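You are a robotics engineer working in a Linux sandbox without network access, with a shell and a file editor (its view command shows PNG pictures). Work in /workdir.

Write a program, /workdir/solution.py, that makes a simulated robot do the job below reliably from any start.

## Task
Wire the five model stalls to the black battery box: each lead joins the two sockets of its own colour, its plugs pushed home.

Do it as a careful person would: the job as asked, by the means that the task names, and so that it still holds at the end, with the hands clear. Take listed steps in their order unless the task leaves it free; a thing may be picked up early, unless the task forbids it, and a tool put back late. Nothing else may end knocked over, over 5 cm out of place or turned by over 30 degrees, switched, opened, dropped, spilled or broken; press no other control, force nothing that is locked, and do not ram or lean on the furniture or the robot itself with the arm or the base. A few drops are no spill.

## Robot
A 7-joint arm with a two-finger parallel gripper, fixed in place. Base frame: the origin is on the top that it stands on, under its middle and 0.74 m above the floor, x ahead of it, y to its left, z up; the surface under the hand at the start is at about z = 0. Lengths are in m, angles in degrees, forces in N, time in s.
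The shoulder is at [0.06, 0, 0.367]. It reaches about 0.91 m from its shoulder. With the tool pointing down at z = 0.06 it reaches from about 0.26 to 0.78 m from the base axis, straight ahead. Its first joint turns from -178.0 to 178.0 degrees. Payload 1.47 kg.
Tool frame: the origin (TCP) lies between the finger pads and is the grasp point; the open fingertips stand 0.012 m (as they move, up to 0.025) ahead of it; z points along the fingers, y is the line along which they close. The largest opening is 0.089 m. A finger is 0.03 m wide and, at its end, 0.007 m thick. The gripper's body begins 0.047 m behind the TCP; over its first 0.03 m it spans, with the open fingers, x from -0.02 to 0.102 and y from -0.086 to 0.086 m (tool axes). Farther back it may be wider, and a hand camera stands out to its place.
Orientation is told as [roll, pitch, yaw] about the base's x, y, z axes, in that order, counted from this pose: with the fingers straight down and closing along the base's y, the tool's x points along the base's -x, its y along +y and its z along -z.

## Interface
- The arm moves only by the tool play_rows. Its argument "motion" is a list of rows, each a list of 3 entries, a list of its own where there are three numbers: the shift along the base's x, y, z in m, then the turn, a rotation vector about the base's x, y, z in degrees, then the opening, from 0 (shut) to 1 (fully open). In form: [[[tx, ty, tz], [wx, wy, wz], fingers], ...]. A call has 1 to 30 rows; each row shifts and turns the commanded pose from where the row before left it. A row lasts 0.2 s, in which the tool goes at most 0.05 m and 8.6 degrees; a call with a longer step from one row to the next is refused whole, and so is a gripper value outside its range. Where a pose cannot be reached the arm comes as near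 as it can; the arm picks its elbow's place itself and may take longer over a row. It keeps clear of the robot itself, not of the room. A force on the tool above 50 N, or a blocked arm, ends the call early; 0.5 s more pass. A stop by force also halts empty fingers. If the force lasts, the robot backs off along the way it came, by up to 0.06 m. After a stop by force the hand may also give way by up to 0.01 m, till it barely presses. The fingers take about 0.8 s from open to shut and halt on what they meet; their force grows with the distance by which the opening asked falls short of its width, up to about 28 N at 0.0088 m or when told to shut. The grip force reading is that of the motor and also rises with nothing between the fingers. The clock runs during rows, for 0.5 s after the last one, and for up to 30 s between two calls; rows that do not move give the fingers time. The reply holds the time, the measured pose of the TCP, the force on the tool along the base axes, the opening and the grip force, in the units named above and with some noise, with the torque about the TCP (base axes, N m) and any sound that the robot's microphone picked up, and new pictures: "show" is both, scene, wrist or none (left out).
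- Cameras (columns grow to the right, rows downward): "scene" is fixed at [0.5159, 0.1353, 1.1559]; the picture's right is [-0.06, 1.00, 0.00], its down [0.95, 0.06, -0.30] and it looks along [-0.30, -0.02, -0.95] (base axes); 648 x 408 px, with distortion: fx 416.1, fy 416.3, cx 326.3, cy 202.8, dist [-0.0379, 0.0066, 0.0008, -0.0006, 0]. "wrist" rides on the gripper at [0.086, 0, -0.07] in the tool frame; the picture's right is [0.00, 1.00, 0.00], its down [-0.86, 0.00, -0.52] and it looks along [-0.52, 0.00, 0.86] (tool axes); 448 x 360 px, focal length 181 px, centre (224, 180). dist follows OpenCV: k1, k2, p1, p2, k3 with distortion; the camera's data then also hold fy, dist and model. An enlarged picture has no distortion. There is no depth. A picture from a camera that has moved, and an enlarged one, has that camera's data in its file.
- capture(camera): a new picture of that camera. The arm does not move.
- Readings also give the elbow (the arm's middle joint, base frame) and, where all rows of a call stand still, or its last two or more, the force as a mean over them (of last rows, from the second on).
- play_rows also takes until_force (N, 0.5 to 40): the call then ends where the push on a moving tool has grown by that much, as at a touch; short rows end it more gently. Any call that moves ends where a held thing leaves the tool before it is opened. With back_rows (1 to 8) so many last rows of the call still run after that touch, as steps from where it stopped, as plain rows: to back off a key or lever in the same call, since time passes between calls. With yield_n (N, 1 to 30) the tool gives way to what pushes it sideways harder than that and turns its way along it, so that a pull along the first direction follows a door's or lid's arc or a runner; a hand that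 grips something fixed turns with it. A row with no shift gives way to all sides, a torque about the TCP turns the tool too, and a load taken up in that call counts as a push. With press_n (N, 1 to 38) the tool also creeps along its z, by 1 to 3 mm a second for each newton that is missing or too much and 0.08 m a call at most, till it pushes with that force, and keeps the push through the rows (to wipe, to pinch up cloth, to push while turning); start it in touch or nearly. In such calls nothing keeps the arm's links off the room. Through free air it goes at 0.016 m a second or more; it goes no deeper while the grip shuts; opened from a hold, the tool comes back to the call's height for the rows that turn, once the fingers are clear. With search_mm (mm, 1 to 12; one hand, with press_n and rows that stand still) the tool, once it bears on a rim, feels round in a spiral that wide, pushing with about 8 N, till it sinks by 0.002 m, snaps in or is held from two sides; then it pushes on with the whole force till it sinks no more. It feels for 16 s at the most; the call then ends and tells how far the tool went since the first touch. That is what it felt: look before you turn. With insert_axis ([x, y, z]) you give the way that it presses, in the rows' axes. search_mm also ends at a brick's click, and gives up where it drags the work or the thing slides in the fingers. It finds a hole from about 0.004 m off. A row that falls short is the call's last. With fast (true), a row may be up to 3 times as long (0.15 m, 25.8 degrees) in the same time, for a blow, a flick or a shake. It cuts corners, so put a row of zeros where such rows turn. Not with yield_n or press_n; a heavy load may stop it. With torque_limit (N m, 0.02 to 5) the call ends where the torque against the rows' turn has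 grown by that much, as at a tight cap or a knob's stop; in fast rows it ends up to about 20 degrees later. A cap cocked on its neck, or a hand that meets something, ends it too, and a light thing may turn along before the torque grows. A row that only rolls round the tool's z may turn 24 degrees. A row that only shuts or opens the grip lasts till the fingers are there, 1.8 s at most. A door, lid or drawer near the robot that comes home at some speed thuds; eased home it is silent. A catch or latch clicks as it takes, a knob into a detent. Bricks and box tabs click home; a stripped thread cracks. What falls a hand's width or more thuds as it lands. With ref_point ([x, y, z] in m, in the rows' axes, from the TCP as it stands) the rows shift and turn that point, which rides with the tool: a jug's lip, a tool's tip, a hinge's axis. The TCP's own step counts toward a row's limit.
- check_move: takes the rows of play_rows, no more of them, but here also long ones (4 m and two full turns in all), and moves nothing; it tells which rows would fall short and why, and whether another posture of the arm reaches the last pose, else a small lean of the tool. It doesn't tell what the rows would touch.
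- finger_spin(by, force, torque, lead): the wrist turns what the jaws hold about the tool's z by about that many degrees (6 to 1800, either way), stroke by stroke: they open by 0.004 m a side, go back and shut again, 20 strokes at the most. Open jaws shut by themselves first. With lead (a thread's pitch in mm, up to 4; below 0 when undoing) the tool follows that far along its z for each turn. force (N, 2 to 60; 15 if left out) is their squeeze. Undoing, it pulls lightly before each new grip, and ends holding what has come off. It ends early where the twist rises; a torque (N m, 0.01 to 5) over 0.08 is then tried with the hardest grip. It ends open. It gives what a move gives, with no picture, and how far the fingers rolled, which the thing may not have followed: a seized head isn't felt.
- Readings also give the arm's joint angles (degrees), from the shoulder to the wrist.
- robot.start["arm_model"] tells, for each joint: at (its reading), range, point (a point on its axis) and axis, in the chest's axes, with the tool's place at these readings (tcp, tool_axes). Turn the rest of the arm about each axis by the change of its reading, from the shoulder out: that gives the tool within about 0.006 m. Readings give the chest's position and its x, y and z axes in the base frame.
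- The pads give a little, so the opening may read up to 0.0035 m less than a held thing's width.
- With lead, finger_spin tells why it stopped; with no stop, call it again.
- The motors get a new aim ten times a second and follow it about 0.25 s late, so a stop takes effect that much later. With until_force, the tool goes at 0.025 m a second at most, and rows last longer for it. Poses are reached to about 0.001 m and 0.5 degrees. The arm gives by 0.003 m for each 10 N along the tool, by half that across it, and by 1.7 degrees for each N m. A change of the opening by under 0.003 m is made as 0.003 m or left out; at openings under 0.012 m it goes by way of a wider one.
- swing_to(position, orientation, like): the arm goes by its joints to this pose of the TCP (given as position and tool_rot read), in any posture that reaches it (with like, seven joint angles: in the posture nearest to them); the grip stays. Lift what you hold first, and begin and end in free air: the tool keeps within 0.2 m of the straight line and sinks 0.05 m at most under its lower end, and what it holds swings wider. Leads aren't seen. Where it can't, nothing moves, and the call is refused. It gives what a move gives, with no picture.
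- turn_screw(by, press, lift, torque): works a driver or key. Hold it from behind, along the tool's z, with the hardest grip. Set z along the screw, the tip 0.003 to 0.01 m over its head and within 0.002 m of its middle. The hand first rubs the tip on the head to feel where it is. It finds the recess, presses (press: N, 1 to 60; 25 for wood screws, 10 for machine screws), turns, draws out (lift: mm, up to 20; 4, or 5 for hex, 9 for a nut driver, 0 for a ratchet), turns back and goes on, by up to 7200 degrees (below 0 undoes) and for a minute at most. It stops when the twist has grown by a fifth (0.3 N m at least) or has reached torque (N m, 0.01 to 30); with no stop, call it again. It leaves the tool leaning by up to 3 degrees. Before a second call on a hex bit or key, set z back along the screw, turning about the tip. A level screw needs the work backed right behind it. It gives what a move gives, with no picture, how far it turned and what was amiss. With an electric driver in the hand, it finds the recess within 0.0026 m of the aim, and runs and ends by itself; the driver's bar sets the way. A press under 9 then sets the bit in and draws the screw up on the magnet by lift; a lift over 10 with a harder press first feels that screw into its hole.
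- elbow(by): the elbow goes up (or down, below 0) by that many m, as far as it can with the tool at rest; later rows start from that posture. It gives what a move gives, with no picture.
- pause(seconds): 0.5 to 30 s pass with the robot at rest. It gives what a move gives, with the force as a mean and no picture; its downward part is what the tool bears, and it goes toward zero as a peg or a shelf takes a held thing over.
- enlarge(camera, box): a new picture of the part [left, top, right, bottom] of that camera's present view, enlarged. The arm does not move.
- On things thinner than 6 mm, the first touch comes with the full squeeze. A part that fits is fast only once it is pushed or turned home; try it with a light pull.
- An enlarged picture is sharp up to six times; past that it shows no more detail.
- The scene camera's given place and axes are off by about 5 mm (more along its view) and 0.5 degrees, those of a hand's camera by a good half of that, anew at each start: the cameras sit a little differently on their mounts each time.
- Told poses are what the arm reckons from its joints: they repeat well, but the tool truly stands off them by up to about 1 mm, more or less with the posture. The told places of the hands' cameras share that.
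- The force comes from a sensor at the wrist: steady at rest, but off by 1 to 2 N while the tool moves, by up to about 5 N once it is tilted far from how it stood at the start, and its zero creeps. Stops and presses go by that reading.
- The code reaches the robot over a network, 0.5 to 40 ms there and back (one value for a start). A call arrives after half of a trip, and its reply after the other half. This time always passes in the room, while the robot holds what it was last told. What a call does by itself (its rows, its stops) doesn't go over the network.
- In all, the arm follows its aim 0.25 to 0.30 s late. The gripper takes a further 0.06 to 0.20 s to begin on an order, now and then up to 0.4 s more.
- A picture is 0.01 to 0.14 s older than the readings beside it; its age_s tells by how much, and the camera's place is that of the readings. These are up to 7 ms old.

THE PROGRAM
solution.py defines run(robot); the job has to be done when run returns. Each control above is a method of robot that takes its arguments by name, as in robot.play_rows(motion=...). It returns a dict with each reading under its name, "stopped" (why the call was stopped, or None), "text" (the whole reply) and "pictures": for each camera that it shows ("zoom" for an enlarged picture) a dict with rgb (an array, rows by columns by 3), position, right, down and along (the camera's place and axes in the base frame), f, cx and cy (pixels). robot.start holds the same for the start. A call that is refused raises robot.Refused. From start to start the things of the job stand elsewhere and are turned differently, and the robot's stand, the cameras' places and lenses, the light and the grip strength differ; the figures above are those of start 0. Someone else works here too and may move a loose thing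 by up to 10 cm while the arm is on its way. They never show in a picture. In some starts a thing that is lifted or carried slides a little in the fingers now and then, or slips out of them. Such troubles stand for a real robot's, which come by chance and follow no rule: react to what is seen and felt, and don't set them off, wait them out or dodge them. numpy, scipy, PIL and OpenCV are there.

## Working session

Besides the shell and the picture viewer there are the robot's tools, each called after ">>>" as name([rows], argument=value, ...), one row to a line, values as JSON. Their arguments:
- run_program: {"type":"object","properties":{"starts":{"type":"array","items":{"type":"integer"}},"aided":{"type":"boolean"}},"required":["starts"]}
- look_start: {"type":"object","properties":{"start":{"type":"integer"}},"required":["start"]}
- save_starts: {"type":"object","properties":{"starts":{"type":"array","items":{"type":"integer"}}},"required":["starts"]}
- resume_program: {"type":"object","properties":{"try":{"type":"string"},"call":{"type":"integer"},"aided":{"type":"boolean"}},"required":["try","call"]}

Start 0 reads:
time: 0.0
position: [0.3162, 0.4103, 0.3266]
tool_rot: [0.0, 0.0, 0.0]
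ft_force: [0.0, 0.0, 0.0]
moment: [0.0, 0.0, 0.0]
opening: 0.0887
finger_force: 0.0
joint angles: [52.0, 2.8, 6.1, 113.7, -0.3, 63.5, -121.8]
elbow: [0.097, 0.0558, 0.6571]
chest position: [0.0, 0.0001, 0.3671]
chest axes: [[1.0, 0.0004, 0.0], [-0.0004, 1.0, 0.0], [0.0, 0.0, 1.0]]
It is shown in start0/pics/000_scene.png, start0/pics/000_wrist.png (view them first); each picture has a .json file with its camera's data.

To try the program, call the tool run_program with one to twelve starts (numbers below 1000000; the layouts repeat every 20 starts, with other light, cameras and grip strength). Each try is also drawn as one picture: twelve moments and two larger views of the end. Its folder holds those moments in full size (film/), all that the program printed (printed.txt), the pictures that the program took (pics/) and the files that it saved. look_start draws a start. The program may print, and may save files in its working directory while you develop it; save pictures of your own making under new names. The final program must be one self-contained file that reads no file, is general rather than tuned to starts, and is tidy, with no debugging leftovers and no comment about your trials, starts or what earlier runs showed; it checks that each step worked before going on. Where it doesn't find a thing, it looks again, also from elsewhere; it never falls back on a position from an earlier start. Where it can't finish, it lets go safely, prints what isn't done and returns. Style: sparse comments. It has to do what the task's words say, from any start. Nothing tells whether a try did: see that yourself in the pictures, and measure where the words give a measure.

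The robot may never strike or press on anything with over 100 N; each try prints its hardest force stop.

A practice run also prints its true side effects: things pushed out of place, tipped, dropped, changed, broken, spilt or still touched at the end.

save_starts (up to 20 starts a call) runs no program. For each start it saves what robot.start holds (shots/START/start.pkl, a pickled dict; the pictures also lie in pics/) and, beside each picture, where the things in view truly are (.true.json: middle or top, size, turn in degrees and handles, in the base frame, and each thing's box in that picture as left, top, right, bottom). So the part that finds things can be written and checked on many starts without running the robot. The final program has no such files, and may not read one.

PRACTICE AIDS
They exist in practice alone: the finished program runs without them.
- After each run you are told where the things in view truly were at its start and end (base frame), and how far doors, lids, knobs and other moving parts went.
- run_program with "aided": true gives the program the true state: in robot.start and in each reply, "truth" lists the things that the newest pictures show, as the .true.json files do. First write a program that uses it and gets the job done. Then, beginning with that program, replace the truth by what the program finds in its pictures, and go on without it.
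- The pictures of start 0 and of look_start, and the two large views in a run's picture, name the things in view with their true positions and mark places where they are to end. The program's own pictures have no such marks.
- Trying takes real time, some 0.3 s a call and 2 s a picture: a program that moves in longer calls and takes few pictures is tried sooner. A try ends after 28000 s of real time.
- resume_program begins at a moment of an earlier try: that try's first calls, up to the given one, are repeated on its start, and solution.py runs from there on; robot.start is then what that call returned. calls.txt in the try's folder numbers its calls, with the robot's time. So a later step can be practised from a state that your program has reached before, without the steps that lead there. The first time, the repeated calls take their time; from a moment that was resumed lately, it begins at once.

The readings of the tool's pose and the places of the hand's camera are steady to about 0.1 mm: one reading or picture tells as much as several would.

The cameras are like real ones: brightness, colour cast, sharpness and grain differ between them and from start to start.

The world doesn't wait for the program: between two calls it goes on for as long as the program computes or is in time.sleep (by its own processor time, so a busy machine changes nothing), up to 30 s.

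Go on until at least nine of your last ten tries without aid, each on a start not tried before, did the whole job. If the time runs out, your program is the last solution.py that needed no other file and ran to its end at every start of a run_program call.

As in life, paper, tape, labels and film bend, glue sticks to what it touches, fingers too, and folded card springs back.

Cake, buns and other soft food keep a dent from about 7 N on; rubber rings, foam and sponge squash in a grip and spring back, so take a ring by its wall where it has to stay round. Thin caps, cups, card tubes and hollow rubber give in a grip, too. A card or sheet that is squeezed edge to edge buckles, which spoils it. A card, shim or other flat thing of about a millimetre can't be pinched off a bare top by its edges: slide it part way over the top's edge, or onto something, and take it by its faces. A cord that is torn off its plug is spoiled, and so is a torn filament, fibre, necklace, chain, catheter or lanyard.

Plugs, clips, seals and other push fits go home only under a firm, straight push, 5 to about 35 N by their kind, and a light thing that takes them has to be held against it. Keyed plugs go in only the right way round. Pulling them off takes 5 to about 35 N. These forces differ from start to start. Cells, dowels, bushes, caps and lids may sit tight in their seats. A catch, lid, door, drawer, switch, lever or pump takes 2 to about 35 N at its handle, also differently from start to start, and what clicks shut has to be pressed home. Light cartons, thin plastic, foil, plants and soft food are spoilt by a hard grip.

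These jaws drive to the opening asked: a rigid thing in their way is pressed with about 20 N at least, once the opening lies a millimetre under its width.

```bash
cd /workdir; ls -laR . | head -50; cat start0/pics/*.json; nproc; free -g; python3 -c "import cv2, scipy, numpy; print(cv2.__version__, scipy.__version__, numpy.__version__)"; pip list 2>/dev/null
```

```text
.:
total 16
drwxr-xr-x  4 agent agent 4096 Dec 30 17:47 .
drwxr-xr-x 22 root  root  4096 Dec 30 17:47 ..
drwxr-xr-x  2 agent agent 4096 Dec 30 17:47 pics
drwxr-xr-x  3 agent agent 4096 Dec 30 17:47 start0

./pics:
total 8
drwxr-xr-x 2 agent agent 4096 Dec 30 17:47 .
drwxr-xr-x 4 agent agent 4096 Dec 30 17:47 ..

./start0:
total 12
drwxr-xr-x 3 agent agent 4096 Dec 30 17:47 .
drwxr-xr-x 4 agent agent 4096 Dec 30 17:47 ..
drwxr-xr-x 2 agent agent 4096 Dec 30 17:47 pics

./start0/pics:
total 572
drwxr-xr-x 2 agent agent   4096 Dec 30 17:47 .
drwxr-xr-x 3 agent agent   4096 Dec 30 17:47 ..
-rw-r--r-- 1 agent agent    273 Jan  1  1970 000_scene.json
-rw-r--r-- 1 agent agent 326850 Jan  1  1970 000_scene.png
-rw-r--r-- 1 agent agent    194 Jan  1  1970 000_wrist.json
-rw-r--r-- 1 agent agent 240486 Jan  1  1970 000_wrist.png
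{"position": [0.5159, 0.1353, 1.1559], "right": [-0.063, 0.998, 0.0], "down": [0.9507, 0.06, -0.3042], "along": [-0.3036, -0.0192, -0.9526], "f": 416.1, "cx": 326.3, "cy": 202.8, "fy": 416.3, "dist": [-0.0379, 0.0066, 0.0008, -0.0006, 0], "model": "radial", "age_s": 0.091}{"position": [0.2295, 0.4099, 0.3963], "right": [-0.0005, 1.0, 0.0004], "down": [0.8565, 0.0003, 0.516], "along": [0.5161, 0.0007, -0.8565], "f": 180.6, "cx": 224.0, "cy": 180.0, "age_s": 0.117}2
               total        used        free      shared  buff/cache   available
Mem:               3           0           3           0           0           3
Swap:              0           0           0
4.12.0 1.16.1 2.3.5
```

View /workdir/start0/pics/000_scene.png

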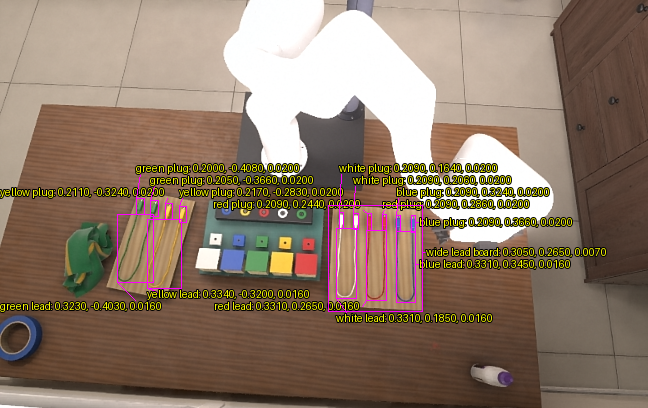

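View /workdir/start0/pics/000_wrist.png

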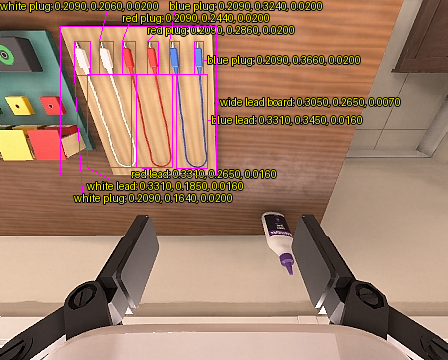

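>>> save_starts(starts=[0,1,2,3,4,5,6,7,8,9,10,11,12,13,14,15,16,17,18,19])

```text
shots/0: start.pkl, pics/000_scene.true.json, pics/000_wrist.true.json
shots/1: start.pkl, pics/000_scene.true.json, pics/000_wrist.true.json
shots/2: start.pkl, pics/000_scene.true.json, pics/000_wrist.true.json
shots/3: start.pkl, pics/000_scene.true.json, pics/000_wrist.true.json
shots/4: start.pkl, pics/000_scene.true.json, pics/000_wrist.true.json
shots/5: start.pkl, pics/000_scene.true.json, pics/000_wrist.true.json
shots/6: start.pkl, pics/000_scene.true.json, pics/000_wrist.true.json
shots/7: start.pkl, pics/000_scene.true.json, pics/000_wrist.true.json
shots/8: start.pkl, pics/000_scene.true.json, pics/000_wrist.true.json
shots/9: start.pkl, pics/000_scene.true.json, pics/000_wrist.true.json
shots/10: start.pkl, pics/000_scene.true.json, pics/000_wrist.true.json
shots/11: start.pkl, pics/000_scene.true.json, pics/000_wrist.true.json
shots/12: start.pkl, pics/000_scene.true.json, pics/000_wrist.true.json
shots/13: start.pkl, pics/000_scene.true.json, pics/000_wrist.true.json
shots/14: start.pkl, pics/000_scene.true.json, pics/000_wrist.true.json
shots/15: start.pkl, pics/000_scene.true.json, pics/000_wrist.true.json
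shots/16: start.pkl, pics/000_scene.true.json, pics/000_wrist.true.json
shots/17: start.pkl, pics/000_scene.true.json, pics/000_wrist.true.json
shots/18: start.pkl, pics/000_scene.true.json, pics/000_wrist.true.json
shots/19: start.pkl, pics/000_scene.true.json, pics/000_wrist.true.json
```

```bash
cd /workdir; ls -R shots/0; cat shots/0/pics/000_scene.true.json; echo; cat shots/0/pics/000_wrist.true.json; python3 -c "
import pickle
d=pickle.load(open('shots/0/start.pkl','rb'))
for k,v in d.items():
    if k=='pictures':
        for c,p in v.items():
            print(c,{a:(b.shape if a=='rgb' else b) for a,b in p.items()})
    else: print(k,v)
"
```

```text
shots/0:
pics
start.pkl

shots/0/pics:
000_scene.json
000_scene.png
000_scene.true.json
000_wrist.json
000_wrist.png
000_wrist.true.json
{"time_s": 0.0, "things": [{"name": "red lead", "centre": [0.331, 0.265, 0.016], "corners": [[0.232, 0.286, 0.02], [0.232, 0.244, 0.02], [0.414, 0.246, 0.016], [0.414, 0.278, 0.016]], "top_z": 0.02, "box": [366, 230, 386, 300]}, {"name": "red plug", "centre": [0.209, 0.286, 0.02], "size": [0.012, 0.012, 0.048], "yaw": -90.0, "tilt": 90, "foot_top_z": [0.014, 0.026], "box": [382, 214, 386, 230]}, {"name": "red plug", "centre": [0.209, 0.244, 0.02], "size": [0.012, 0.012, 0.048], "yaw": -90.0, "tilt": 90, "foot_top_z": [0.014, 0.026], "box": [367, 213, 371, 230]}, {"name": "yellow lead", "centre": [0.334, -0.32, 0.016], "corners": [[0.234, -0.328, 0.02], [0.412, -0.347, 0.016], [0.419, -0.318, 0.016], [0.239, -0.286, 0.02]], "top_z": 0.02, "box": [147, 219, 181, 288]}, {"name": "yellow plug", "centre": [0.217, -0.283, 0.02], "size": [0.012, 0.012, 0.048], "yaw": -98.0, "tilt": 90, "foot_top_z": [0.014, 0.026], "box": [179, 206, 186, 222]}, {"name": "yellow plug", "centre": [0.211, -0.324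, 0.02], "size": [0.012, 0.012, 0.048], "yaw": -98.0, "tilt": 90, "foot_top_z": [0.014, 0.026], "box": [165, 203, 172, 219]}, {"name": "green lead", "centre": [0.323, -0.403, 0.016], "corners": [[0.222, -0.411, 0.02], [0.403, -0.433, 0.016], [0.409, -0.405, 0.016], [0.228, -0.369, 0.02]], "top_z": 0.02, "box": [117, 214, 153, 282]}, {"name": "green plug", "centre": [0.205, -0.366, 0.02], "size": [0.012, 0.012, 0.048], "yaw": -98.0, "tilt": 90, "foot_top_z": [0.014, 0.026], "box": [150, 200, 158, 216]}, {"name": "green plug", "centre": [0.2, -0.408, 0.02], "size": [0.012, 0.012, 0.048], "yaw": -98.0, "tilt": 90, "foot_top_z": [0.014, 0.026], "box": [136, 198, 144, 214]}, {"name": "blue lead", "centre": [0.331, 0.345, 0.016], "corners": [[0.232, 0.366, 0.02], [0.232, 0.324, 0.02], [0.416, 0.33, 0.016], [0.417, 0.361, 0.016]], "top_z": 0.02, "box": [396, 231, 415, 302]}, {"name": "blue plug", "centre": [0.209, 0.366, 0.02], "size": [0.012, 0.012, 0.048], "yaw": -90.0, "tilt": 90, "foot_top_z": [0.014, 0.026], "box": [411, 215, 415, 232]}, {"name": "blue plug", "centre": [0.209, 0.324, 0.02], "size": [0.012, 0.012, 0.048], "yaw": -90.0, "tilt": 90, "foot_top_z": [0.014, 0.026], "box": [396, 215, 400, 231]}, {"name": "white lead", "centre": [0.331, 0.185, 0.016], "corners": [[0.232, 0.206, 0.02], [0.232, 0.164, 0.02], [0.414, 0.167, 0.016], [0.414, 0.198, 0.016]], "top_z": 0.02, "box": [336, 228, 356, 298]}, {"name": "white plug", "centre": [0.209, 0.206, 0.02], "size": [0.012, 0.012, 0.048], "yaw": -90.0, "tilt": 90, "foot_top_z": [0.014, 0.026], "box": [353, 213, 358, 229]}, {"name": "white plug", "centre": [0.209, 0.164, 0.02], "size": [0.012, 0.012, 0.048], "yaw": -90.0, "tilt": 90, "foot_top_z": [0.014, 0.026], "box": [339, 212, 343, 228]}, {"name": "wide lead board", "centre":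 [0.305, 0.265, 0.007], "size": [0.25, 0.28, 0.014], "yaw": -90.0, "tilt": 0, "foot_top_z": [0.0, 0.014], "box": [328, 205, 422, 311]}]}
{"time_s": 0.0, "things": [{"name": "red lead", "centre": [0.331, 0.265, 0.016], "corners": [[0.232, 0.286, 0.02], [0.232, 0.244, 0.02], [0.414, 0.246, 0.016], [0.414, 0.278, 0.016]], "top_z": 0.02, "box": [131, 74, 172, 167]}, {"name": "red plug", "centre": [0.209, 0.286, 0.02], "size": [0.012, 0.012, 0.048], "yaw": -90.0, "tilt": 90, "foot_top_z": [0.014, 0.026], "box": [147, 41, 158, 74]}, {"name": "red plug", "centre": [0.209, 0.244, 0.02], "size": [0.012, 0.012, 0.048], "yaw": -90.0, "tilt": 90, "foot_top_z": [0.014, 0.026], "box": [122, 41, 135, 74]}, {"name": "yellow lead", "centre": [0.334, -0.32, 0.016], "corners": [[0.234, -0.328, 0.02], [0.412, -0.347, 0.016], [0.419, -0.318, 0.016], [0.239, -0.286, 0.02]], "top_z": 0.02}, {"name": "yellow plug", "centre": [0.217, -0.283, 0.02], "size": [0.012, 0.012, 0.048], "yaw": -98.0, "tilt": 90, "foot_top_z": [0.014, 0.026]}, {"name": "yellow plug", "centre": [0.211, -0.324, 0.02], "size": [0.012, 0.012, 0.048], "yaw": -98.0, "tilt": 90, "foot_top_z": [0.014, 0.026]}, {"name": "green lead", "centre": [0.323, -0.403, 0.016], "corners": [[0.222, -0.411, 0.02], [0.403, -0.433, 0.016], [0.409, -0.405, 0.016], [0.228, -0.369, 0.02]], "top_z": 0.02}, {"name": "green plug", "centre": [0.205, -0.366, 0.02], "size": [0.012, 0.012, 0.048], "yaw": -98.0, "tilt": 90, "foot_top_z": [0.014, 0.026]}, {"name": "green plug", "centre": [0.2, -0.408, 0.02], "size": [0.012, 0.012, 0.048], "yaw": -98.0, "tilt": 90, "foot_top_z": [0.014, 0.026]}, {"name": "blue lead", "centre": [0.331, 0.345, 0.016], "corners": [[0.232, 0.366, 0.02], [0.232, 0.324, 0.02], [0.416, 0.33, 0.016], [0.417, 0.361, 0.016]], "top_z":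 0.02, "box": [176, 74, 207, 168]}, {"name": "blue plug", "centre": [0.209, 0.366, 0.02], "size": [0.012, 0.012, 0.048], "yaw": -90.0, "tilt": 90, "foot_top_z": [0.014, 0.026], "box": [194, 41, 203, 74]}, {"name": "blue plug", "centre": [0.209, 0.324, 0.02], "size": [0.012, 0.012, 0.048], "yaw": -90.0, "tilt": 90, "foot_top_z": [0.014, 0.026], "box": [169, 41, 179, 74]}, {"name": "white lead", "centre": [0.331, 0.185, 0.016], "corners": [[0.232, 0.206, 0.02], [0.232, 0.164, 0.02], [0.414, 0.167, 0.016], [0.414, 0.198, 0.016]], "top_z": 0.02, "box": [87, 74, 136, 167]}, {"name": "white plug", "centre": [0.209, 0.206, 0.02], "size": [0.012, 0.012, 0.048], "yaw": -90.0, "tilt": 90, "foot_top_z": [0.014, 0.026], "box": [99, 41, 113, 74]}, {"name": "white plug", "centre": [0.209, 0.164, 0.02], "size": [0.012, 0.012, 0.048], "yaw": -90.0, "tilt": 90, "foot_top_z": [0.014, 0.026], "box": [74, 41, 90, 75]}, {"name": "wide lead board", "centre": [0.305, 0.265, 0.007], "size": [0.25, 0.28, 0.014], "yaw": -90.0, "tilt": 0, "foot_top_z": [0.0, 0.014], "box": [60, 26, 216, 175]}]}stopped None
text time: 0.0
position: [0.3162, 0.4103, 0.3266]
tool_rot: [0.0, 0.0, 0.0]
ft_force: [0.0, 0.0, 0.0]
moment: [0.0, 0.0, 0.0]
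opening: 0.0887
finger_force: 0.0
joint angles: [52.0, 2.8, 6.1, 113.7, -0.3, 63.5, -121.8]
elbow: [0.097, 0.0558, 0.6571]
chest position: [0.0, 0.0001, 0.3671]
chest axes: [[1.0, 0.0004, 0.0], [-0.0004, 1.0, 0.0], [0.0, 0.0, 1.0]]
time 0.0
position [0.3162, 0.4103, 0.3266]
tool_rot [0.0, 0.0, 0.0]
ft_force [0.0, 0.0, 0.0]
moment [0.0, 0.0, 0.0]
opening 0.0887
finger_force 0.0
joint angles [52.0, 2.8, 6.1, 113.7, -0.3, 63.5, -121.8]
elbow [0.097, 0.0558, 0.6571]
chest position [0.0, 0.0001, 0.3671]
chest axes [[1.0, 0.0004, 0.0], [-0.0004, 1.0, 0.0], [0.0, 0.0, 1.0]]
scene {'position': array([0.5159, 0.1353, 1.1559]), 'right': array([-0.063,  0.998,  0.   ]), 'down': array([ 0.9507,  0.06  , -0.3042]), 'along': array([-0.3036, -0.0192, -0.9526]), 'f': 416.1, 'cx': 326.3, 'cy': 202.8, 'fy': 416.3, 'dist': array([-0.0379,  0.0066,  0.0008, -0.0006,  0.    ]), 'model': 'radial', 'age_s': 0.091, 'rgb': (408, 648, 3)}
wrist {'position': array([0.2295, 0.4099, 0.3963]), 'right': array([-5.e-04,  1.e+00,  4.e-04]), 'down': array([8.565e-01, 3.000e-04, 5.160e-01]), 'along': array([ 5.161e-01,  7.000e-04, -8.565e-01]), 'f': 180.6, 'cx': 224.0, 'cy': 180.0, 'age_s': 0.117, 'rgb': (360, 448, 3)}
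arm_model {'at': [52.02, 2.82, 6.09, 113.74, -0.32, 63.47, -121.77], 'range': [[-175.0, 175.0], [-116.0, 118.0], [-175.0, 175.0], [-3.0, 181.0], [-175.0, 175.0], [-95.0, 178.0], [-175.0, 175.0]], 'point': [[0.06, 0.0, 0.0], [0.06, 0.0, 0.0], [0.0689, 0.0113, 0.2927], [0.0966, 0.0559, 0.2901], [0.2764, 0.3457, 0.2064], [0.2764, 0.3457, 0.2064], [0.3164, 0.4103, 0.1094]], 'axis': [[0.0, 0.0, 1.0], [-0.7882, 0.6154, 0.0], [0.0302, 0.0387, 0.9988], [-0.849, 0.5284, 0.0052], [0.4707, 0.7608, -0.4468], [-0.8503, 0.5262, 0.0002], [-0.0002, 0.0001, -1.0]], 'slides': [False, False, False, False, False, False, False], 'tcp': [0.3163, 0.4103, -0.0404], 'tool_axes': [[-1.0, -0.0003, 0.0002], [-0.0003, 1.0, 0.0001], [-0.0002, 0.0001, -1.0]]}
```

```bash
cd /workdir; mkdir -p v; python3 -c "
import pickle, numpy as np, cv2
ims=[];ws=[]
for s in range(20):
    d=pickle.load(open(f'shots/{s}/start.pkl','rb'))
    a=d['pictures']['scene']['rgb'][...,::-1].copy(); cv2.putText(a,str(s),(5,25),0,0.8,(0,0,255),2)
    ims.append(a); ws.append(d['pictures']['wrist']['rgb'][...,::-1].copy())
    p=d['pictures']['scene'];w=d['pictures']['wrist']
    print(s,d['position'],d['tool_rot'],d['joint angles'],p['position'],p['along'],p['f'],p['rgb'].shape,w['f'],w['rgb'].shape, w.get('dist'))
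for k in range(0,20,6):
    g=ims[k:k+6]
    while len(g)<6: g.append(np.zeros_like(ims[0]))
    cv2.imwrite(f'v/sc{k}.png',np.vstack([np.hstack(g[0:2]),np.hstack(g[2:4]),np.hstack(g[4:6])]))
"
```

```text
0 [0.3162, 0.4103, 0.3266] [0.0, 0.0, 0.0] [52.0, 2.8, 6.1, 113.7, -0.3, 63.5, -121.8] [0.5159 0.1353 1.1559] [-0.3036 -0.0192 -0.9526] 416.1 (408, 648, 3) 180.6 (360, 448, 3) None
1 [0.4481, 0.1155, 0.2787] [0.0, 0.0, 0.0] [92.0, -28.1, -69.7, 133.4, -30.4, 60.9, -139.3] [0.2951 0.5519 1.1843] [-0.0685 -0.2502 -0.9658] 274.4 (408, 648, 3) 180.6 (360, 448, 3) None
2 [0.4444, 0.2674, 0.2576] [0.0, 0.0, 0.0] [15.1, 4.7, 20.1, 123.7, -2.1, 51.8, -143.7] [0.2248 0.6055 1.1743] [-0.0347 -0.2172 -0.9755] 336.9 (408, 648, 3) 180.6 (360, 448, 3) None
3 [0.4312, 0.3153, 0.355] [0.0, 0.0, 0.0] [34.2, 2.3, 6.3, 109.6, -0.3, 68.1, -139.5] [ 0.3744 -0.2312  1.1306] [-0.1686  0.2998 -0.939 ] 341.8 (408, 648, 3) 180.6 (360, 448, 3) None
4 [0.4187, 0.1974, 0.3376] [0.0, 0.0, 0.0] [101.5, -29.9, -62.8, 126.3, -28.1, 70.7, -127.8] [0.1294 0.3935 1.1996] [ 0.1124 -0.0878 -0.9898] 485.5 (408, 648, 3) 180.6 (360, 448, 3) None
5 [0.4758, 0.2426, 0.2843] [0.0, 0.0, 0.1] [10.4, 5.1, 20.4, 118.6, -2.1, 56.6, -148.2] [0.5151 0.1945 1.2015] [-0.2931 -0.0276 -0.9557] 439.4 (408, 648, 3) 180.6 (360, 448, 3) None
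6 [0.4419, 0.1363, 0.2827] [0.1, 0.1, -0.1] [94.7, -28.2, -69.2, 132.9, -30.1, 61.5, -136.4] [0.2691 0.433  1.1343] [-0.0567 -0.2419 -0.9686] 292.5 (408, 648, 3) 180.6 (360, 448, 3) None
7 [0.4023, 0.1608, 0.3325] [0.0, 0.0, 0.0] [73.4, -24.8, -42.9, 133.4, -18.2, 66.4, -139.3] [0.2477 0.4122 1.226 ] [ 0.0328 -0.1041 -0.994 ] 325.4 (408, 648, 3) 180.6 (360, 448, 3) None
8 [0.4543, 0.2249, 0.2987] [0.0, 0.0, 0.0] [23.3, -1.2, 6.3, 123.1, 0.2, 58.1, -150.4] [0.4527 0.5027 1.5187] [-0.178  -0.2332 -0.956 ] 417.2 (408, 648, 3) 180.6 (360, 448, 3) None
9 [0.2862, 0.3744, 0.2828] [0.0, 0.0, 0.0] [52.5, -3.2, 6.3, 128.1, 0.4, 55.0, -121.5] [ 0.3926 -0.1961  1.1525] [-0.1894  0.3    -0.935 ] 367.1 (408, 648, 3) 180.6 (360, 448, 3) None
10 [0.4137, 0.2946, 0.3496] [0.0, 0.0, 0.1] [33.7, -2.6, 5.9, 116.1, 0.3, 66.4, -140.5] [0.3246 0.4999 1.54  ] [-0.0657 -0.2054 -0.9765] 370.6 (408, 648, 3) 180.6 (360, 448, 3) None
11 [0.4563, 0.0773, 0.3644] [0.0, 0.0, 0.0] [92.8, -42.8, -63.3, 122.6, -37.8, 82.0, -136.6] [0.2812 0.7075 1.5063] [-0.0646 -0.3166 -0.9464] 377.0 (408, 648, 3) 180.6 (360, 448, 3) None
12 [0.527, 0.0848, 0.259] [0.0, 0.0, -0.1] [-66.0, 38.6, 87.2, 119.3, -43.1, 65.9, -138.5] [0.3764 0.4465 1.2397] [-0.1594 -0.162  -0.9738] 357.6 (408, 648, 3) 180.6 (360, 448, 3) None
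13 [0.4006, 0.2314, 0.3438] [0.0, 0.0, 0.0] [44.2, -11.7, -9.3, 126.5, -2.1, 65.2, -144.0] [-0.0362  0.3237  1.1834] [ 0.2548 -0.0275 -0.9666] 496.6 (408, 648, 3) 180.6 (360, 448, 3) None
14 [0.2229, 0.4603, 0.3323] [0.0, 0.0, 0.2] [65.2, 3.4, 5.4, 112.1, -0.4, 64.5, -109.4] [0.3404 0.0875 1.2293] [-0.0531  0.0448 -0.9976] 417.4 (408, 648, 3) 180.6 (360, 448, 3) None
15 [0.1431, 0.3962, 0.3239] [0.0, 0.0, 0.0] [71.1, -12.1, 6.6, 130.2, 1.6, 61.8, -103.2] [0.3465 0.4426 1.1576] [-0.1121 -0.2216 -0.9687] 293.8 (408, 648, 3) 180.6 (360, 448, 3) None
16 [0.2085, 0.4874, 0.2847] [0.0, 0.0, 0.0] [67.6, 9.9, 5.7, 112.0, -1.2, 58.1, -106.1] [0.3738 0.2025 1.246 ] [-0.1455  0.0156 -0.9892] 405.3 (408, 648, 3) 180.6 (360, 448, 3) None
17 [0.0653, 0.4218, 0.358] [0.0, 0.0, 0.0] [82.6, -10.3, 6.2, 122.9, 1.2, 67.4, -91.7] [0.2687 0.1919 1.254 ] [-0.084   0.0179 -0.9963] 402.7 (408, 648, 3) 180.6 (360, 448, 3) None
18 [0.2634, 0.4149, 0.3197] [0.1, -0.1, 0.0] [57.9, -1.0, 5.9, 119.3, 0.0, 61.5, -116.2] [ 0.4102 -0.2075  1.1423] [-0.2108  0.2657 -0.9407] 384.1 (408, 648, 3) 180.6 (360, 448, 3) None
19 [0.4322, -0.1656, 0.3598] [0.0, 0.0, 0.1] [-54.1, -14.8, 27.4, 125.2, 7.3, 68.2, 149.7] [0.3645 0.1522 1.0431] [-0.1659 -0.096  -0.9815] 529.1 (408, 648, 3) 180.6 (360, 448, 3) None
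```

View /workdir/v/sc0.png

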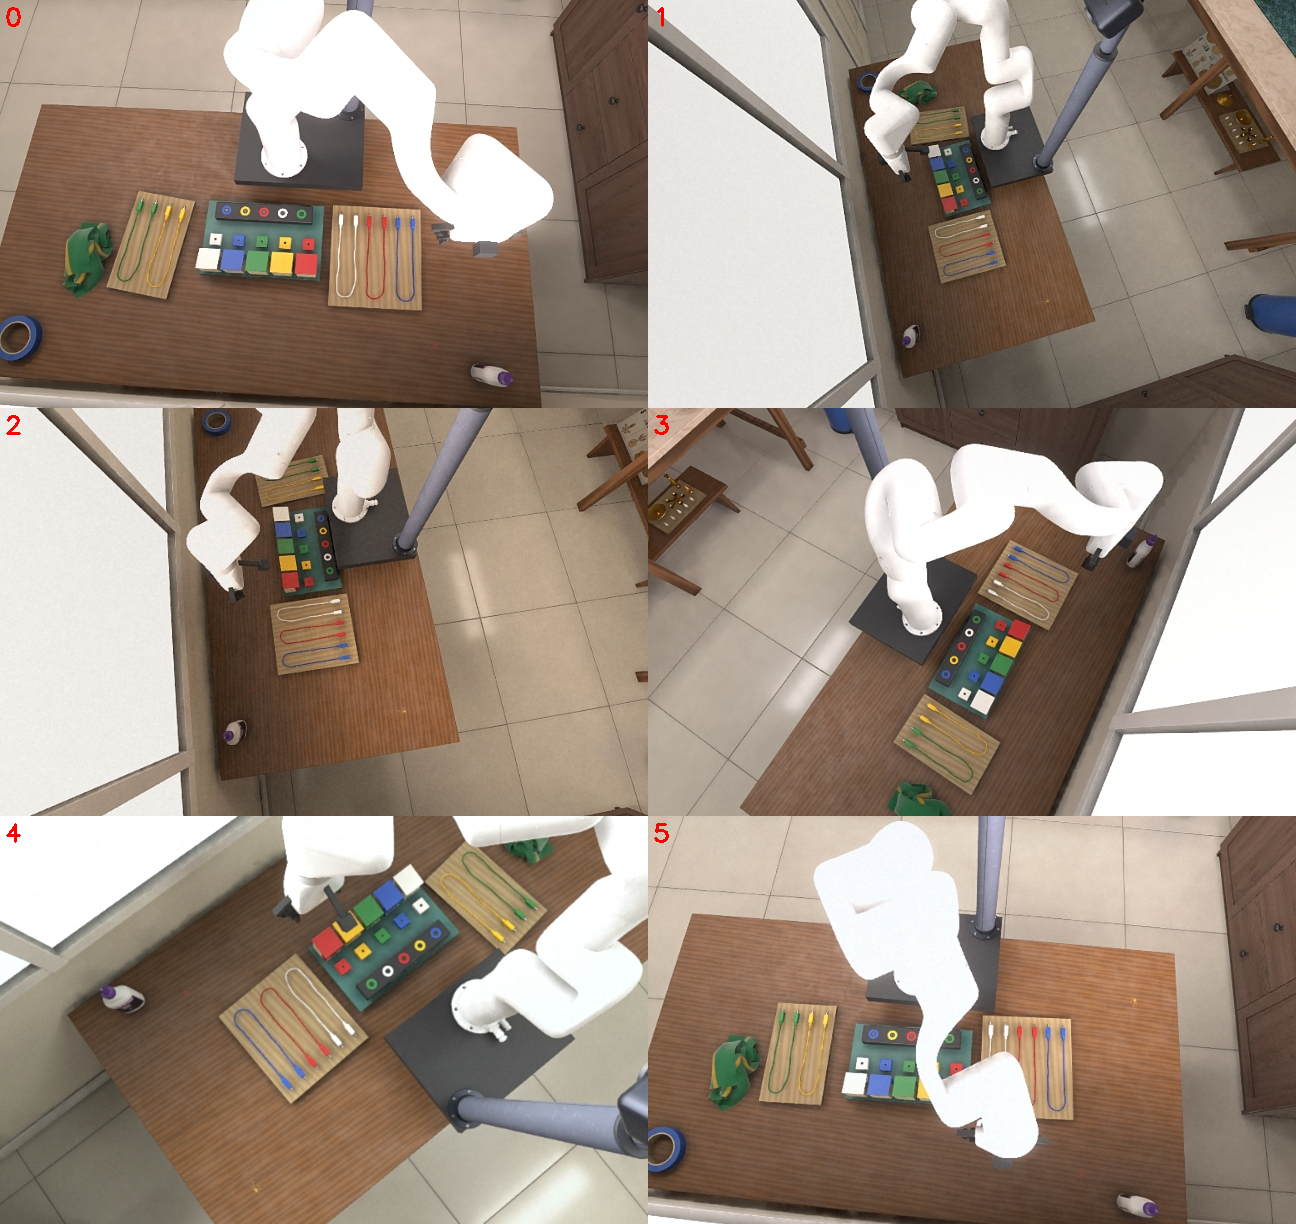

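View /workdir/v/sc6.png

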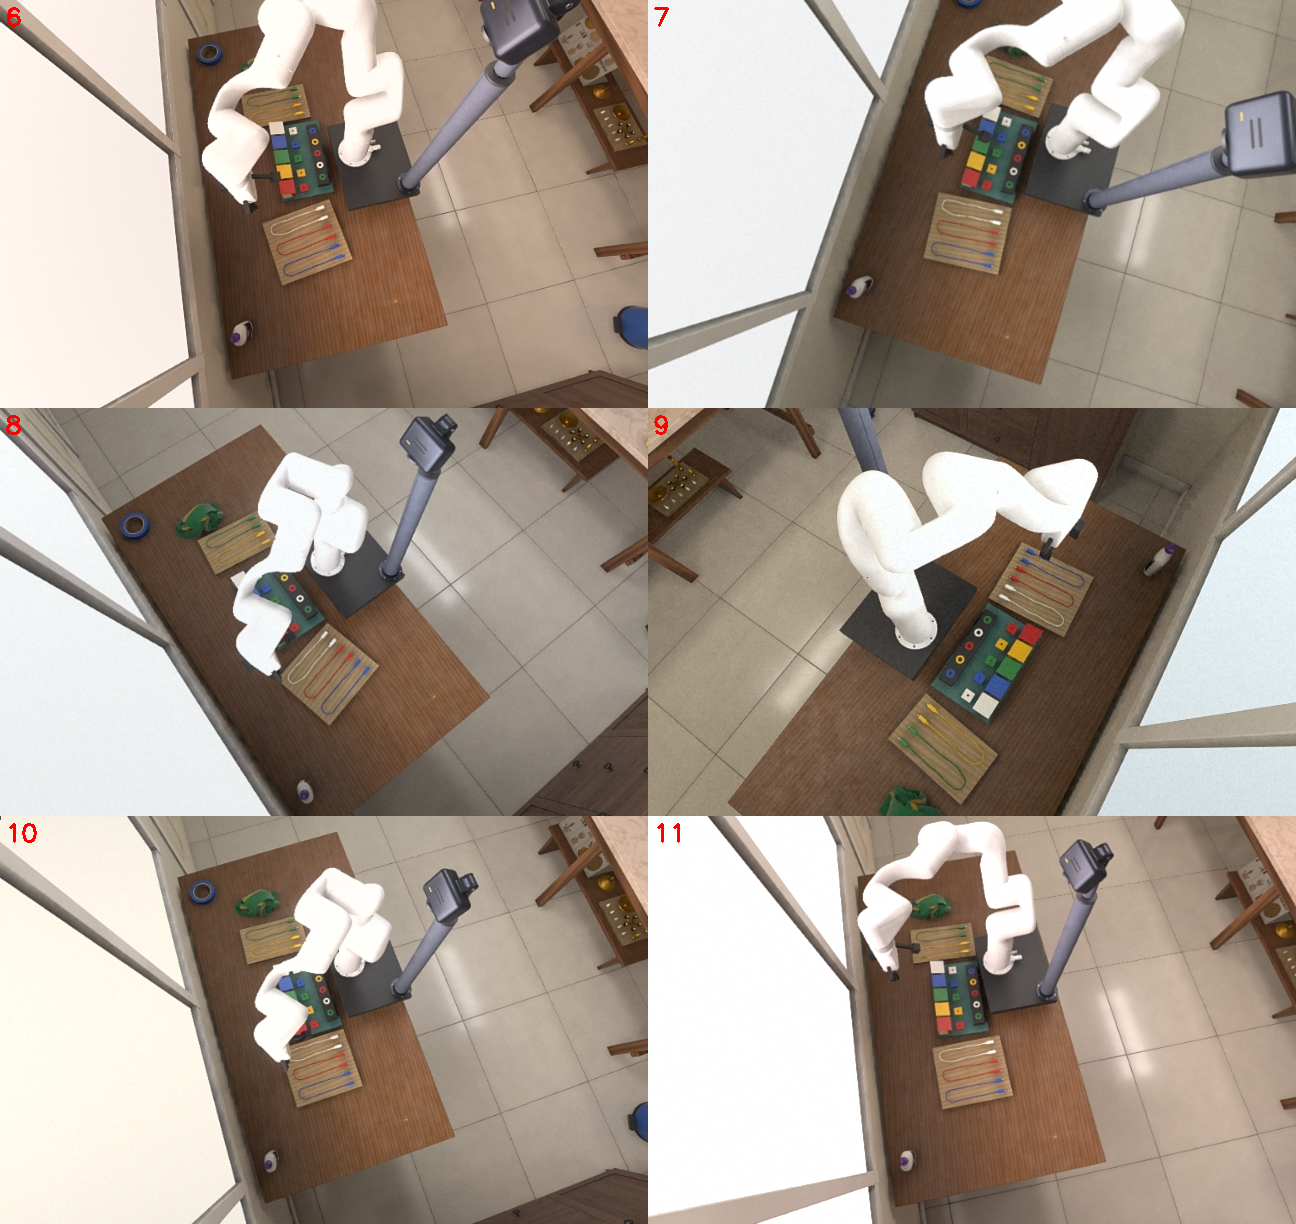

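View /workdir/v/sc12.png

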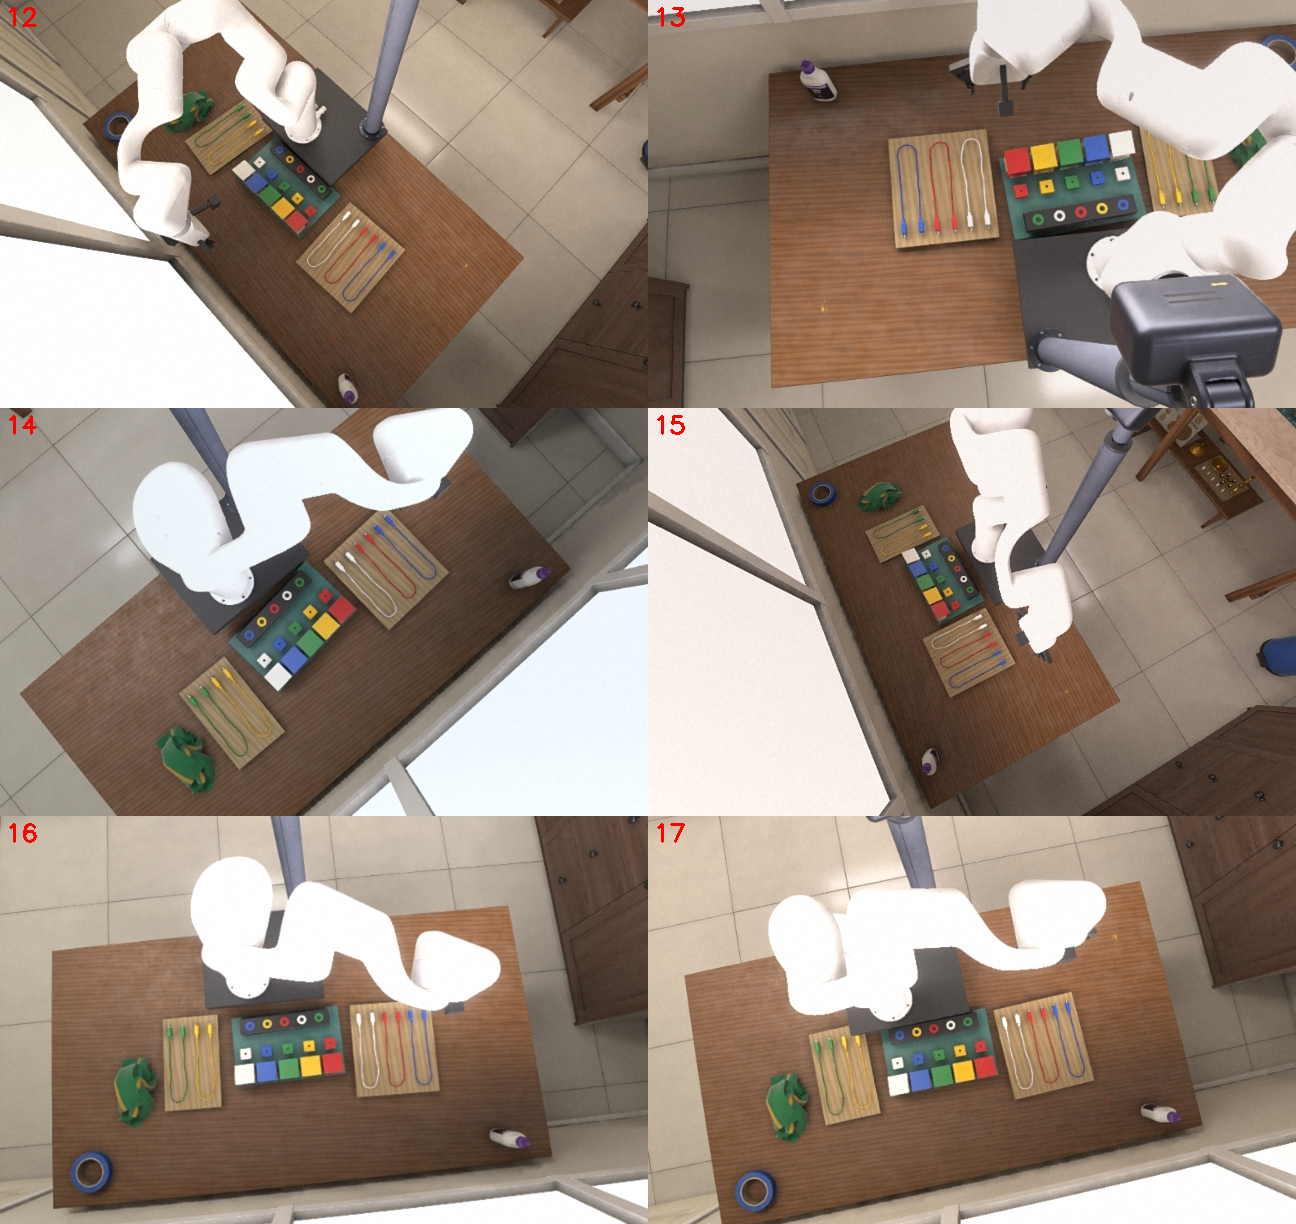

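```bash
cd /workdir; python3 -c "
import json
for s in range(20):
    d=json.load(open(f'shots/{s}/pics/000_scene.true.json'))
    print(s,[ (t['name'][:3],t['centre'][:2],t.get('yaw')) for t in d['things'] if 'lead' not in t['name'] or 'board' in t['name']])
"
```

```text
0 [('red', [0.209, 0.286], -90.0), ('red', [0.209, 0.244], -90.0), ('yel', [0.217, -0.283], -98.0), ('yel', [0.211, -0.324], -98.0), ('gre', [0.205, -0.366], -98.0), ('gre', [0.2, -0.408], -98.0), ('blu', [0.209, 0.366], -90.0), ('blu', [0.209, 0.324], -90.0), ('whi', [0.209, 0.206], -90.0), ('whi', [0.209, 0.164], -90.0), ('wid', [0.305, 0.265], -90.0)]
1 [('red', [0.209, 0.436], -90.0), ('red', [0.209, 0.394], -90.0), ('yel', [0.2, -0.108], -97.0), ('yel', [0.196, -0.15], -97.0), ('gre', [0.191, -0.191], -97.0), ('gre', [0.186, -0.233], -97.0), ('blu', [0.209, 0.516], -90.0), ('blu', [0.209, 0.474], -90.0), ('whi', [0.209, 0.356], -90.0), ('whi', [0.209, 0.314], -90.0), ('mod', [0.262, 0.104], -88.0)]
2 [('red', [0.159, 0.436], -90.0), ('red', [0.159, 0.394], -90.0), ('yel', [0.148, -0.142], -85.0), ('yel', [0.152, -0.184], -85.0), ('gre', [0.155, -0.226], -85.0), ('gre', [0.159, -0.268], -85.0), ('blu', [0.159, 0.516], -90.0), ('blu', [0.159, 0.474], -90.0), ('whi', [0.159, 0.356], -90.0), ('whi', [0.159, 0.314], -90.0), ('wid', [0.255, 0.415], -90.0)]
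3 [('red', [0.198, 0.337], -90.0), ('red', [0.198, 0.296], -90.0), ('yel', [0.221, -0.219], -92.0), ('yel', [0.22, -0.261], -92.0), ('gre', [0.218, -0.303], -92.0), ('gre', [0.217, -0.345], -92.0), ('blu', [0.199, 0.417], -90.0), ('blu', [0.199, 0.376], -90.0), ('whi', [0.198, 0.257], -90.0), ('whi', [0.198, 0.216], -90.0), ('wid', [0.294, 0.316], -90.0)]
4 [('red', [0.2, 0.382], -87.0), ('red', [0.202, 0.34], -87.0), ('yel', [0.161, -0.186], -82.0), ('yel', [0.166, -0.228], -82.0), ('gre', [0.172, -0.27], -82.0), ('gre', [0.177, -0.311], -82.0), ('blu', [0.196, 0.462], -87.0), ('blu', [0.198, 0.42], -87.0), ('whi', [0.204, 0.302], -87.0), ('whi', [0.206, 0.26], -87.0), ('mod', [0.332, 0.048], -89.0)]
5 [('red', [0.169, 0.333], -87.0), ('red', [0.171, 0.291], -87.0), ('yel', [0.187, -0.253], -88.0), ('yel', [0.189, -0.294], -88.0), ('gre', [0.19, -0.337], -88.0), ('gre', [0.191, -0.378], -88.0), ('blu', [0.165, 0.413], -87.0), ('blu', [0.167, 0.371], -87.0), ('whi', [0.173, 0.253], -87.0), ('whi', [0.175, 0.211], -87.0), ('wid', [0.265, 0.317], -87.0)]
6 [('red', [0.217, 0.289], -82.0), ('red', [0.223, 0.248], -82.0), ('yel', [0.231, -0.261], -90.0), ('yel', [0.231, -0.303], -90.0), ('gre', [0.231, -0.345], -90.0), ('gre', [0.231, -0.387], -90.0), ('blu', [0.206, 0.369], -82.0), ('blu', [0.212, 0.327], -82.0), ('whi', [0.228, 0.21], -82.0), ('whi', [0.233, 0.169], -82.0), ('wid', [0.315, 0.281], -82.0)]
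7 [('red', [0.193, 0.417], -85.0), ('red', [0.197, 0.376], -85.0), ('yel', [0.203, -0.123], -94.0), ('yel', [0.2, -0.164], -94.0), ('gre', [0.198, -0.206], -94.0), ('gre', [0.195, -0.248], -94.0), ('blu', [0.186, 0.497], -85.0), ('blu', [0.19, 0.455], -85.0), ('whi', [0.2, 0.338], -85.0), ('whi', [0.203, 0.296], -85.0), ('mod', [0.265, 0.087], -90.0)]
8 [('red', [0.199, 0.325], -77.0), ('red', [0.208, 0.284], -77.0), ('yel', [0.187, -0.238], -96.0), ('yel', [0.182, -0.28], -96.0), ('gre', [0.177, -0.322], -96.0), ('gre', [0.173, -0.363], -96.0), ('blu', [0.181, 0.403], -77.0), ('blu', [0.191, 0.362], -77.0), ('whi', [0.217, 0.247], -77.0), ('whi', [0.226, 0.206], -77.0), ('wid', [0.297, 0.326], -77.0)]
9 [('red', [0.207, 0.386], -87.0), ('red', [0.209, 0.344], -87.0), ('yel', [0.22, -0.162], -96.0), ('yel', [0.215, -0.203], -96.0), ('gre', [0.211, -0.245], -96.0), ('gre', [0.206, -0.287], -96.0), ('blu', [0.202, 0.466], -87.0), ('blu', [0.205, 0.424], -87.0), ('whi', [0.211, 0.306], -87.0), ('whi', [0.213, 0.264], -87.0), ('wid', [0.304, 0.37], -87.0)]
10 [('red', [0.209, 0.386], -90.0), ('red', [0.209, 0.344], -90.0), ('yel', [0.235, -0.174], -93.0), ('yel', [0.233, -0.216], -93.0), ('gre', [0.231, -0.258], -93.0), ('gre', [0.229, -0.3], -93.0), ('blu', [0.209, 0.466], -90.0), ('blu', [0.209, 0.424], -90.0), ('whi', [0.209, 0.306], -90.0), ('whi', [0.209, 0.264], -90.0), ('wid', [0.305, 0.365], -90.0)]
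11 [('red', [0.159, 0.436], -90.0), ('red', [0.159, 0.394], -90.0), ('yel', [0.18, -0.116], -93.0), ('yel', [0.178, -0.158], -93.0), ('gre', [0.175, -0.2], -93.0), ('gre', [0.173, -0.242], -93.0), ('blu', [0.159, 0.516], -90.0), ('blu', [0.159, 0.474], -90.0), ('whi', [0.159, 0.356], -90.0), ('whi', [0.159, 0.314], -90.0), ('mod', [0.25, 0.094], -93.0)]
12 [('red', [0.153, 0.438], -86.0), ('red', [0.155, 0.396], -87.0), ('yel', [0.168, -0.129], -96.0), ('yel', [0.163, -0.17], -96.0), ('gre', [0.158, -0.212], -96.0), ('gre', [0.154, -0.254], -96.0), ('blu', [0.148, 0.518], -86.0), ('blu', [0.15, 0.476], -87.0), ('whi', [0.157, 0.358], -86.0), ('whi', [0.16, 0.316], -87.0), ('mod', [0.233, 0.089], -88.0)]
13 [('red', [0.209, 0.386], -90.0), ('red', [0.209, 0.344], -90.0), ('yel', [0.214, -0.167], -92.0), ('yel', [0.213, -0.209], -92.0), ('gre', [0.212, -0.251], -92.0), ('gre', [0.211, -0.293], -92.0), ('blu', [0.209, 0.466], -90.0), ('blu', [0.209, 0.424], -90.0), ('whi', [0.209, 0.306], -90.0), ('whi', [0.209, 0.264], -90.0), ('wid', [0.305, 0.365], -90.0)]
14 [('red', [0.207, 0.387], -87.0), ('red', [0.209, 0.345], -87.0), ('yel', [0.236, -0.184], -91.0), ('yel', [0.235, -0.226], -91.0), ('gre', [0.234, -0.268], -91.0), ('gre', [0.233, -0.31], -91.0), ('blu', [0.203, 0.467], -87.0), ('blu', [0.205, 0.425], -87.0), ('whi', [0.21, 0.307], -87.0), ('whi', [0.212, 0.265], -87.0), ('wid', [0.303, 0.371], -87.0)]
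15 [('red', [0.209, 0.336], -90.0), ('red', [0.209, 0.294], -90.0), ('yel', [0.234, -0.208], -89.0), ('yel', [0.234, -0.249], -89.0), ('gre', [0.235, -0.292], -89.0), ('gre', [0.236, -0.333], -89.0), ('blu', [0.209, 0.416], -90.0), ('blu', [0.209, 0.374], -90.0), ('whi', [0.209, 0.256], -90.0), ('whi', [0.209, 0.214], -90.0), ('wid', [0.305, 0.315], -90.0)]
16 [('red', [0.205, 0.436], -92.0), ('red', [0.204, 0.394], -92.0), ('yel', [0.188, -0.141], -91.0), ('yel', [0.187, -0.183], -91.0), ('gre', [0.187, -0.225], -91.0), ('gre', [0.186, -0.267], -91.0), ('blu', [0.208, 0.516], -92.0), ('blu', [0.206, 0.474], -92.0), ('whi', [0.203, 0.356], -92.0), ('whi', [0.202, 0.314], -92.0), ('wid', [0.3, 0.412], -92.0)]
17 [('red', [0.183, 0.436], -89.0), ('red', [0.184, 0.394], -89.0), ('yel', [0.141, -0.134], -89.0), ('yel', [0.142, -0.175], -89.0), ('gre', [0.142, -0.218], -89.0), ('gre', [0.143, -0.259], -89.0), ('blu', [0.181, 0.516], -89.0), ('blu', [0.182, 0.474], -89.0), ('whi', [0.185, 0.356], -89.0), ('whi', [0.186, 0.314], -89.0), ('wid', [0.279, 0.418], -89.0)]
18 [('red', [0.211, 0.338], -87.0), ('red', [0.213, 0.296], -87.0), ('yel', [0.168, -0.245], -85.0), ('yel', [0.172, -0.286], -85.0), ('gre', [0.175, -0.328], -85.0), ('gre', [0.179, -0.37], -85.0), ('blu', [0.206, 0.418], -87.0), ('blu', [0.209, 0.376], -87.0), ('whi', [0.215, 0.258], -87.0), ('whi', [0.217, 0.217], -87.0), ('wid', [0.307, 0.322], -87.0)]
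19 [('red', [0.163, 0.278], -90.0), ('red', [0.163, 0.236], -90.0), ('yel', [0.191, -0.264], -91.0), ('yel', [0.19, -0.306], -91.0), ('gre', [0.189, -0.348], -91.0), ('gre', [0.188, -0.39], -91.0), ('blu', [0.163, 0.358], -90.0), ('blu', [0.163, 0.316], -90.0), ('whi', [0.164, 0.198], -90.0), ('whi', [0.164, 0.156], -90.0), ('mod', [0.275, -0.05], -90.0)]
```

```bash
cd /workdir; cat > base.py <<'EOF'
import numpy as np, cv2, pickle
from scipy.spatial.transform import Rotation as Rot
R0 = np.diag([-1.0, 1.0, -1.0])
def rot_of(rpy): return Rot.from_euler('xyz', rpy, degrees=True).as_matrix() @ R0
def rpy_of(R): return Rot.from_matrix(R @ R0.T).as_euler('xyz', degrees=True)
class Arm:
    def __init__(s, robot):
        s.r = robot; s.take(robot.start); s.g = 1.0; s.p=s.pm.copy(); s.R=s.Rm.copy(); s.n=0
    def take(s, d):
        s.d = d; s.pm = np.array(d['position']); s.Rm = rot_of(d['tool_rot']); return d
    def go(s, p, R=None, g=None, step=0.04, **kw):
        R = s.Rm if R is None else R
        if g is not None: s.g = g
        dp = np.array(p) - s.pm; w = Rot.from_matrix(R @ s.Rm.T).as_rotvec(degrees=True)
        n = int(max(1, np.ceil(np.linalg.norm(dp) / step), np.ceil(np.linalg.norm(w) / 7)))
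        rows = [[(dp / n).tolist(), (w / n).tolist(), s.g]] * n
        while rows:
            s.take(s.r.play_rows(motion=rows[:30], **kw)); rows = rows[30:]
        print('go', np.round(p, 4), np.round(rpy_of(R),1), '->', s.d['position'], s.d['tool_rot'], s.d['joint angles'], s.d['stopped'], s.d['ft_force'], s.d['opening'])
        return s.d
    def snap(s, name, cam='wrist', box=None):
        d = s.r.capture(camera=cam) if box is None else s.r.enlarge(camera=cam, box=box)
        pic = list(d['pictures'].values())[0]
        pic = dict(pic); pic['tcp']=s.pm; pic['R']=s.Rm; pic['opening']=s.d['opening']
        pickle.dump(pic, open(name + '.pkl', 'wb'))
        cv2.imwrite(name + '.png', pic['rgb'][..., ::-1])
        print(name, pic['rgb'].shape, pic['f'], pic['cx'], pic['cy'], pic['position'], list(d.keys()))
        return pic
EOF
cat base.py > solution.py; cat >> solution.py <<'EOF'
def run(robot):
    a = Arm(robot)
    print([t for t in robot.start.get('truth', [])][:1] if isinstance(robot.start.get('truth'), list) else robot.start.get('truth'))
    a.snap('s_model', 'scene', [190, 180, 340, 290])
    a.go([0.42, -0.03, 0.2], rot_of([0, 0, 0]))
    a.snap('w0')
    a.go([0.36, -0.03, 0.16], rot_of([0, 30, 0]))
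    d=a.snap('w1')
    a.snap('w1z', 'wrist', [112, 90, 336, 270])
    a.go([0.33, -0.03, 0.13], rot_of([0, 0, 0]))
    a.snap('w2')
    a.snap('w2z', 'wrist', [112, 30, 336, 210])
    a.go([0.33, -0.03, 0.2], rot_of([0, 0, 0]))
    a.go([0.25, 0.225, 0.2], rot_of([0, 0, 0]))
    a.go([0.25, 0.225, 0.08], rot_of([0, 30, 0]))
    a.snap('w3')
    a.snap('w3z', 'wrist', [112, 90, 336, 270])
    a.go([0.25, 0.225, 0.08], rot_of([0, 30, 0]), g=0.14)
    print(robot.pause(seconds=1)['text'])
    a.snap('w4')
    a.go([0.25, 0.225, 0.1], rot_of([0, 60, 0]), g=0.14)
    a.snap('s5', 'scene')
    print(robot.capture(camera='wrist').get('truth'))
EOF
```

```text
(no output)
```

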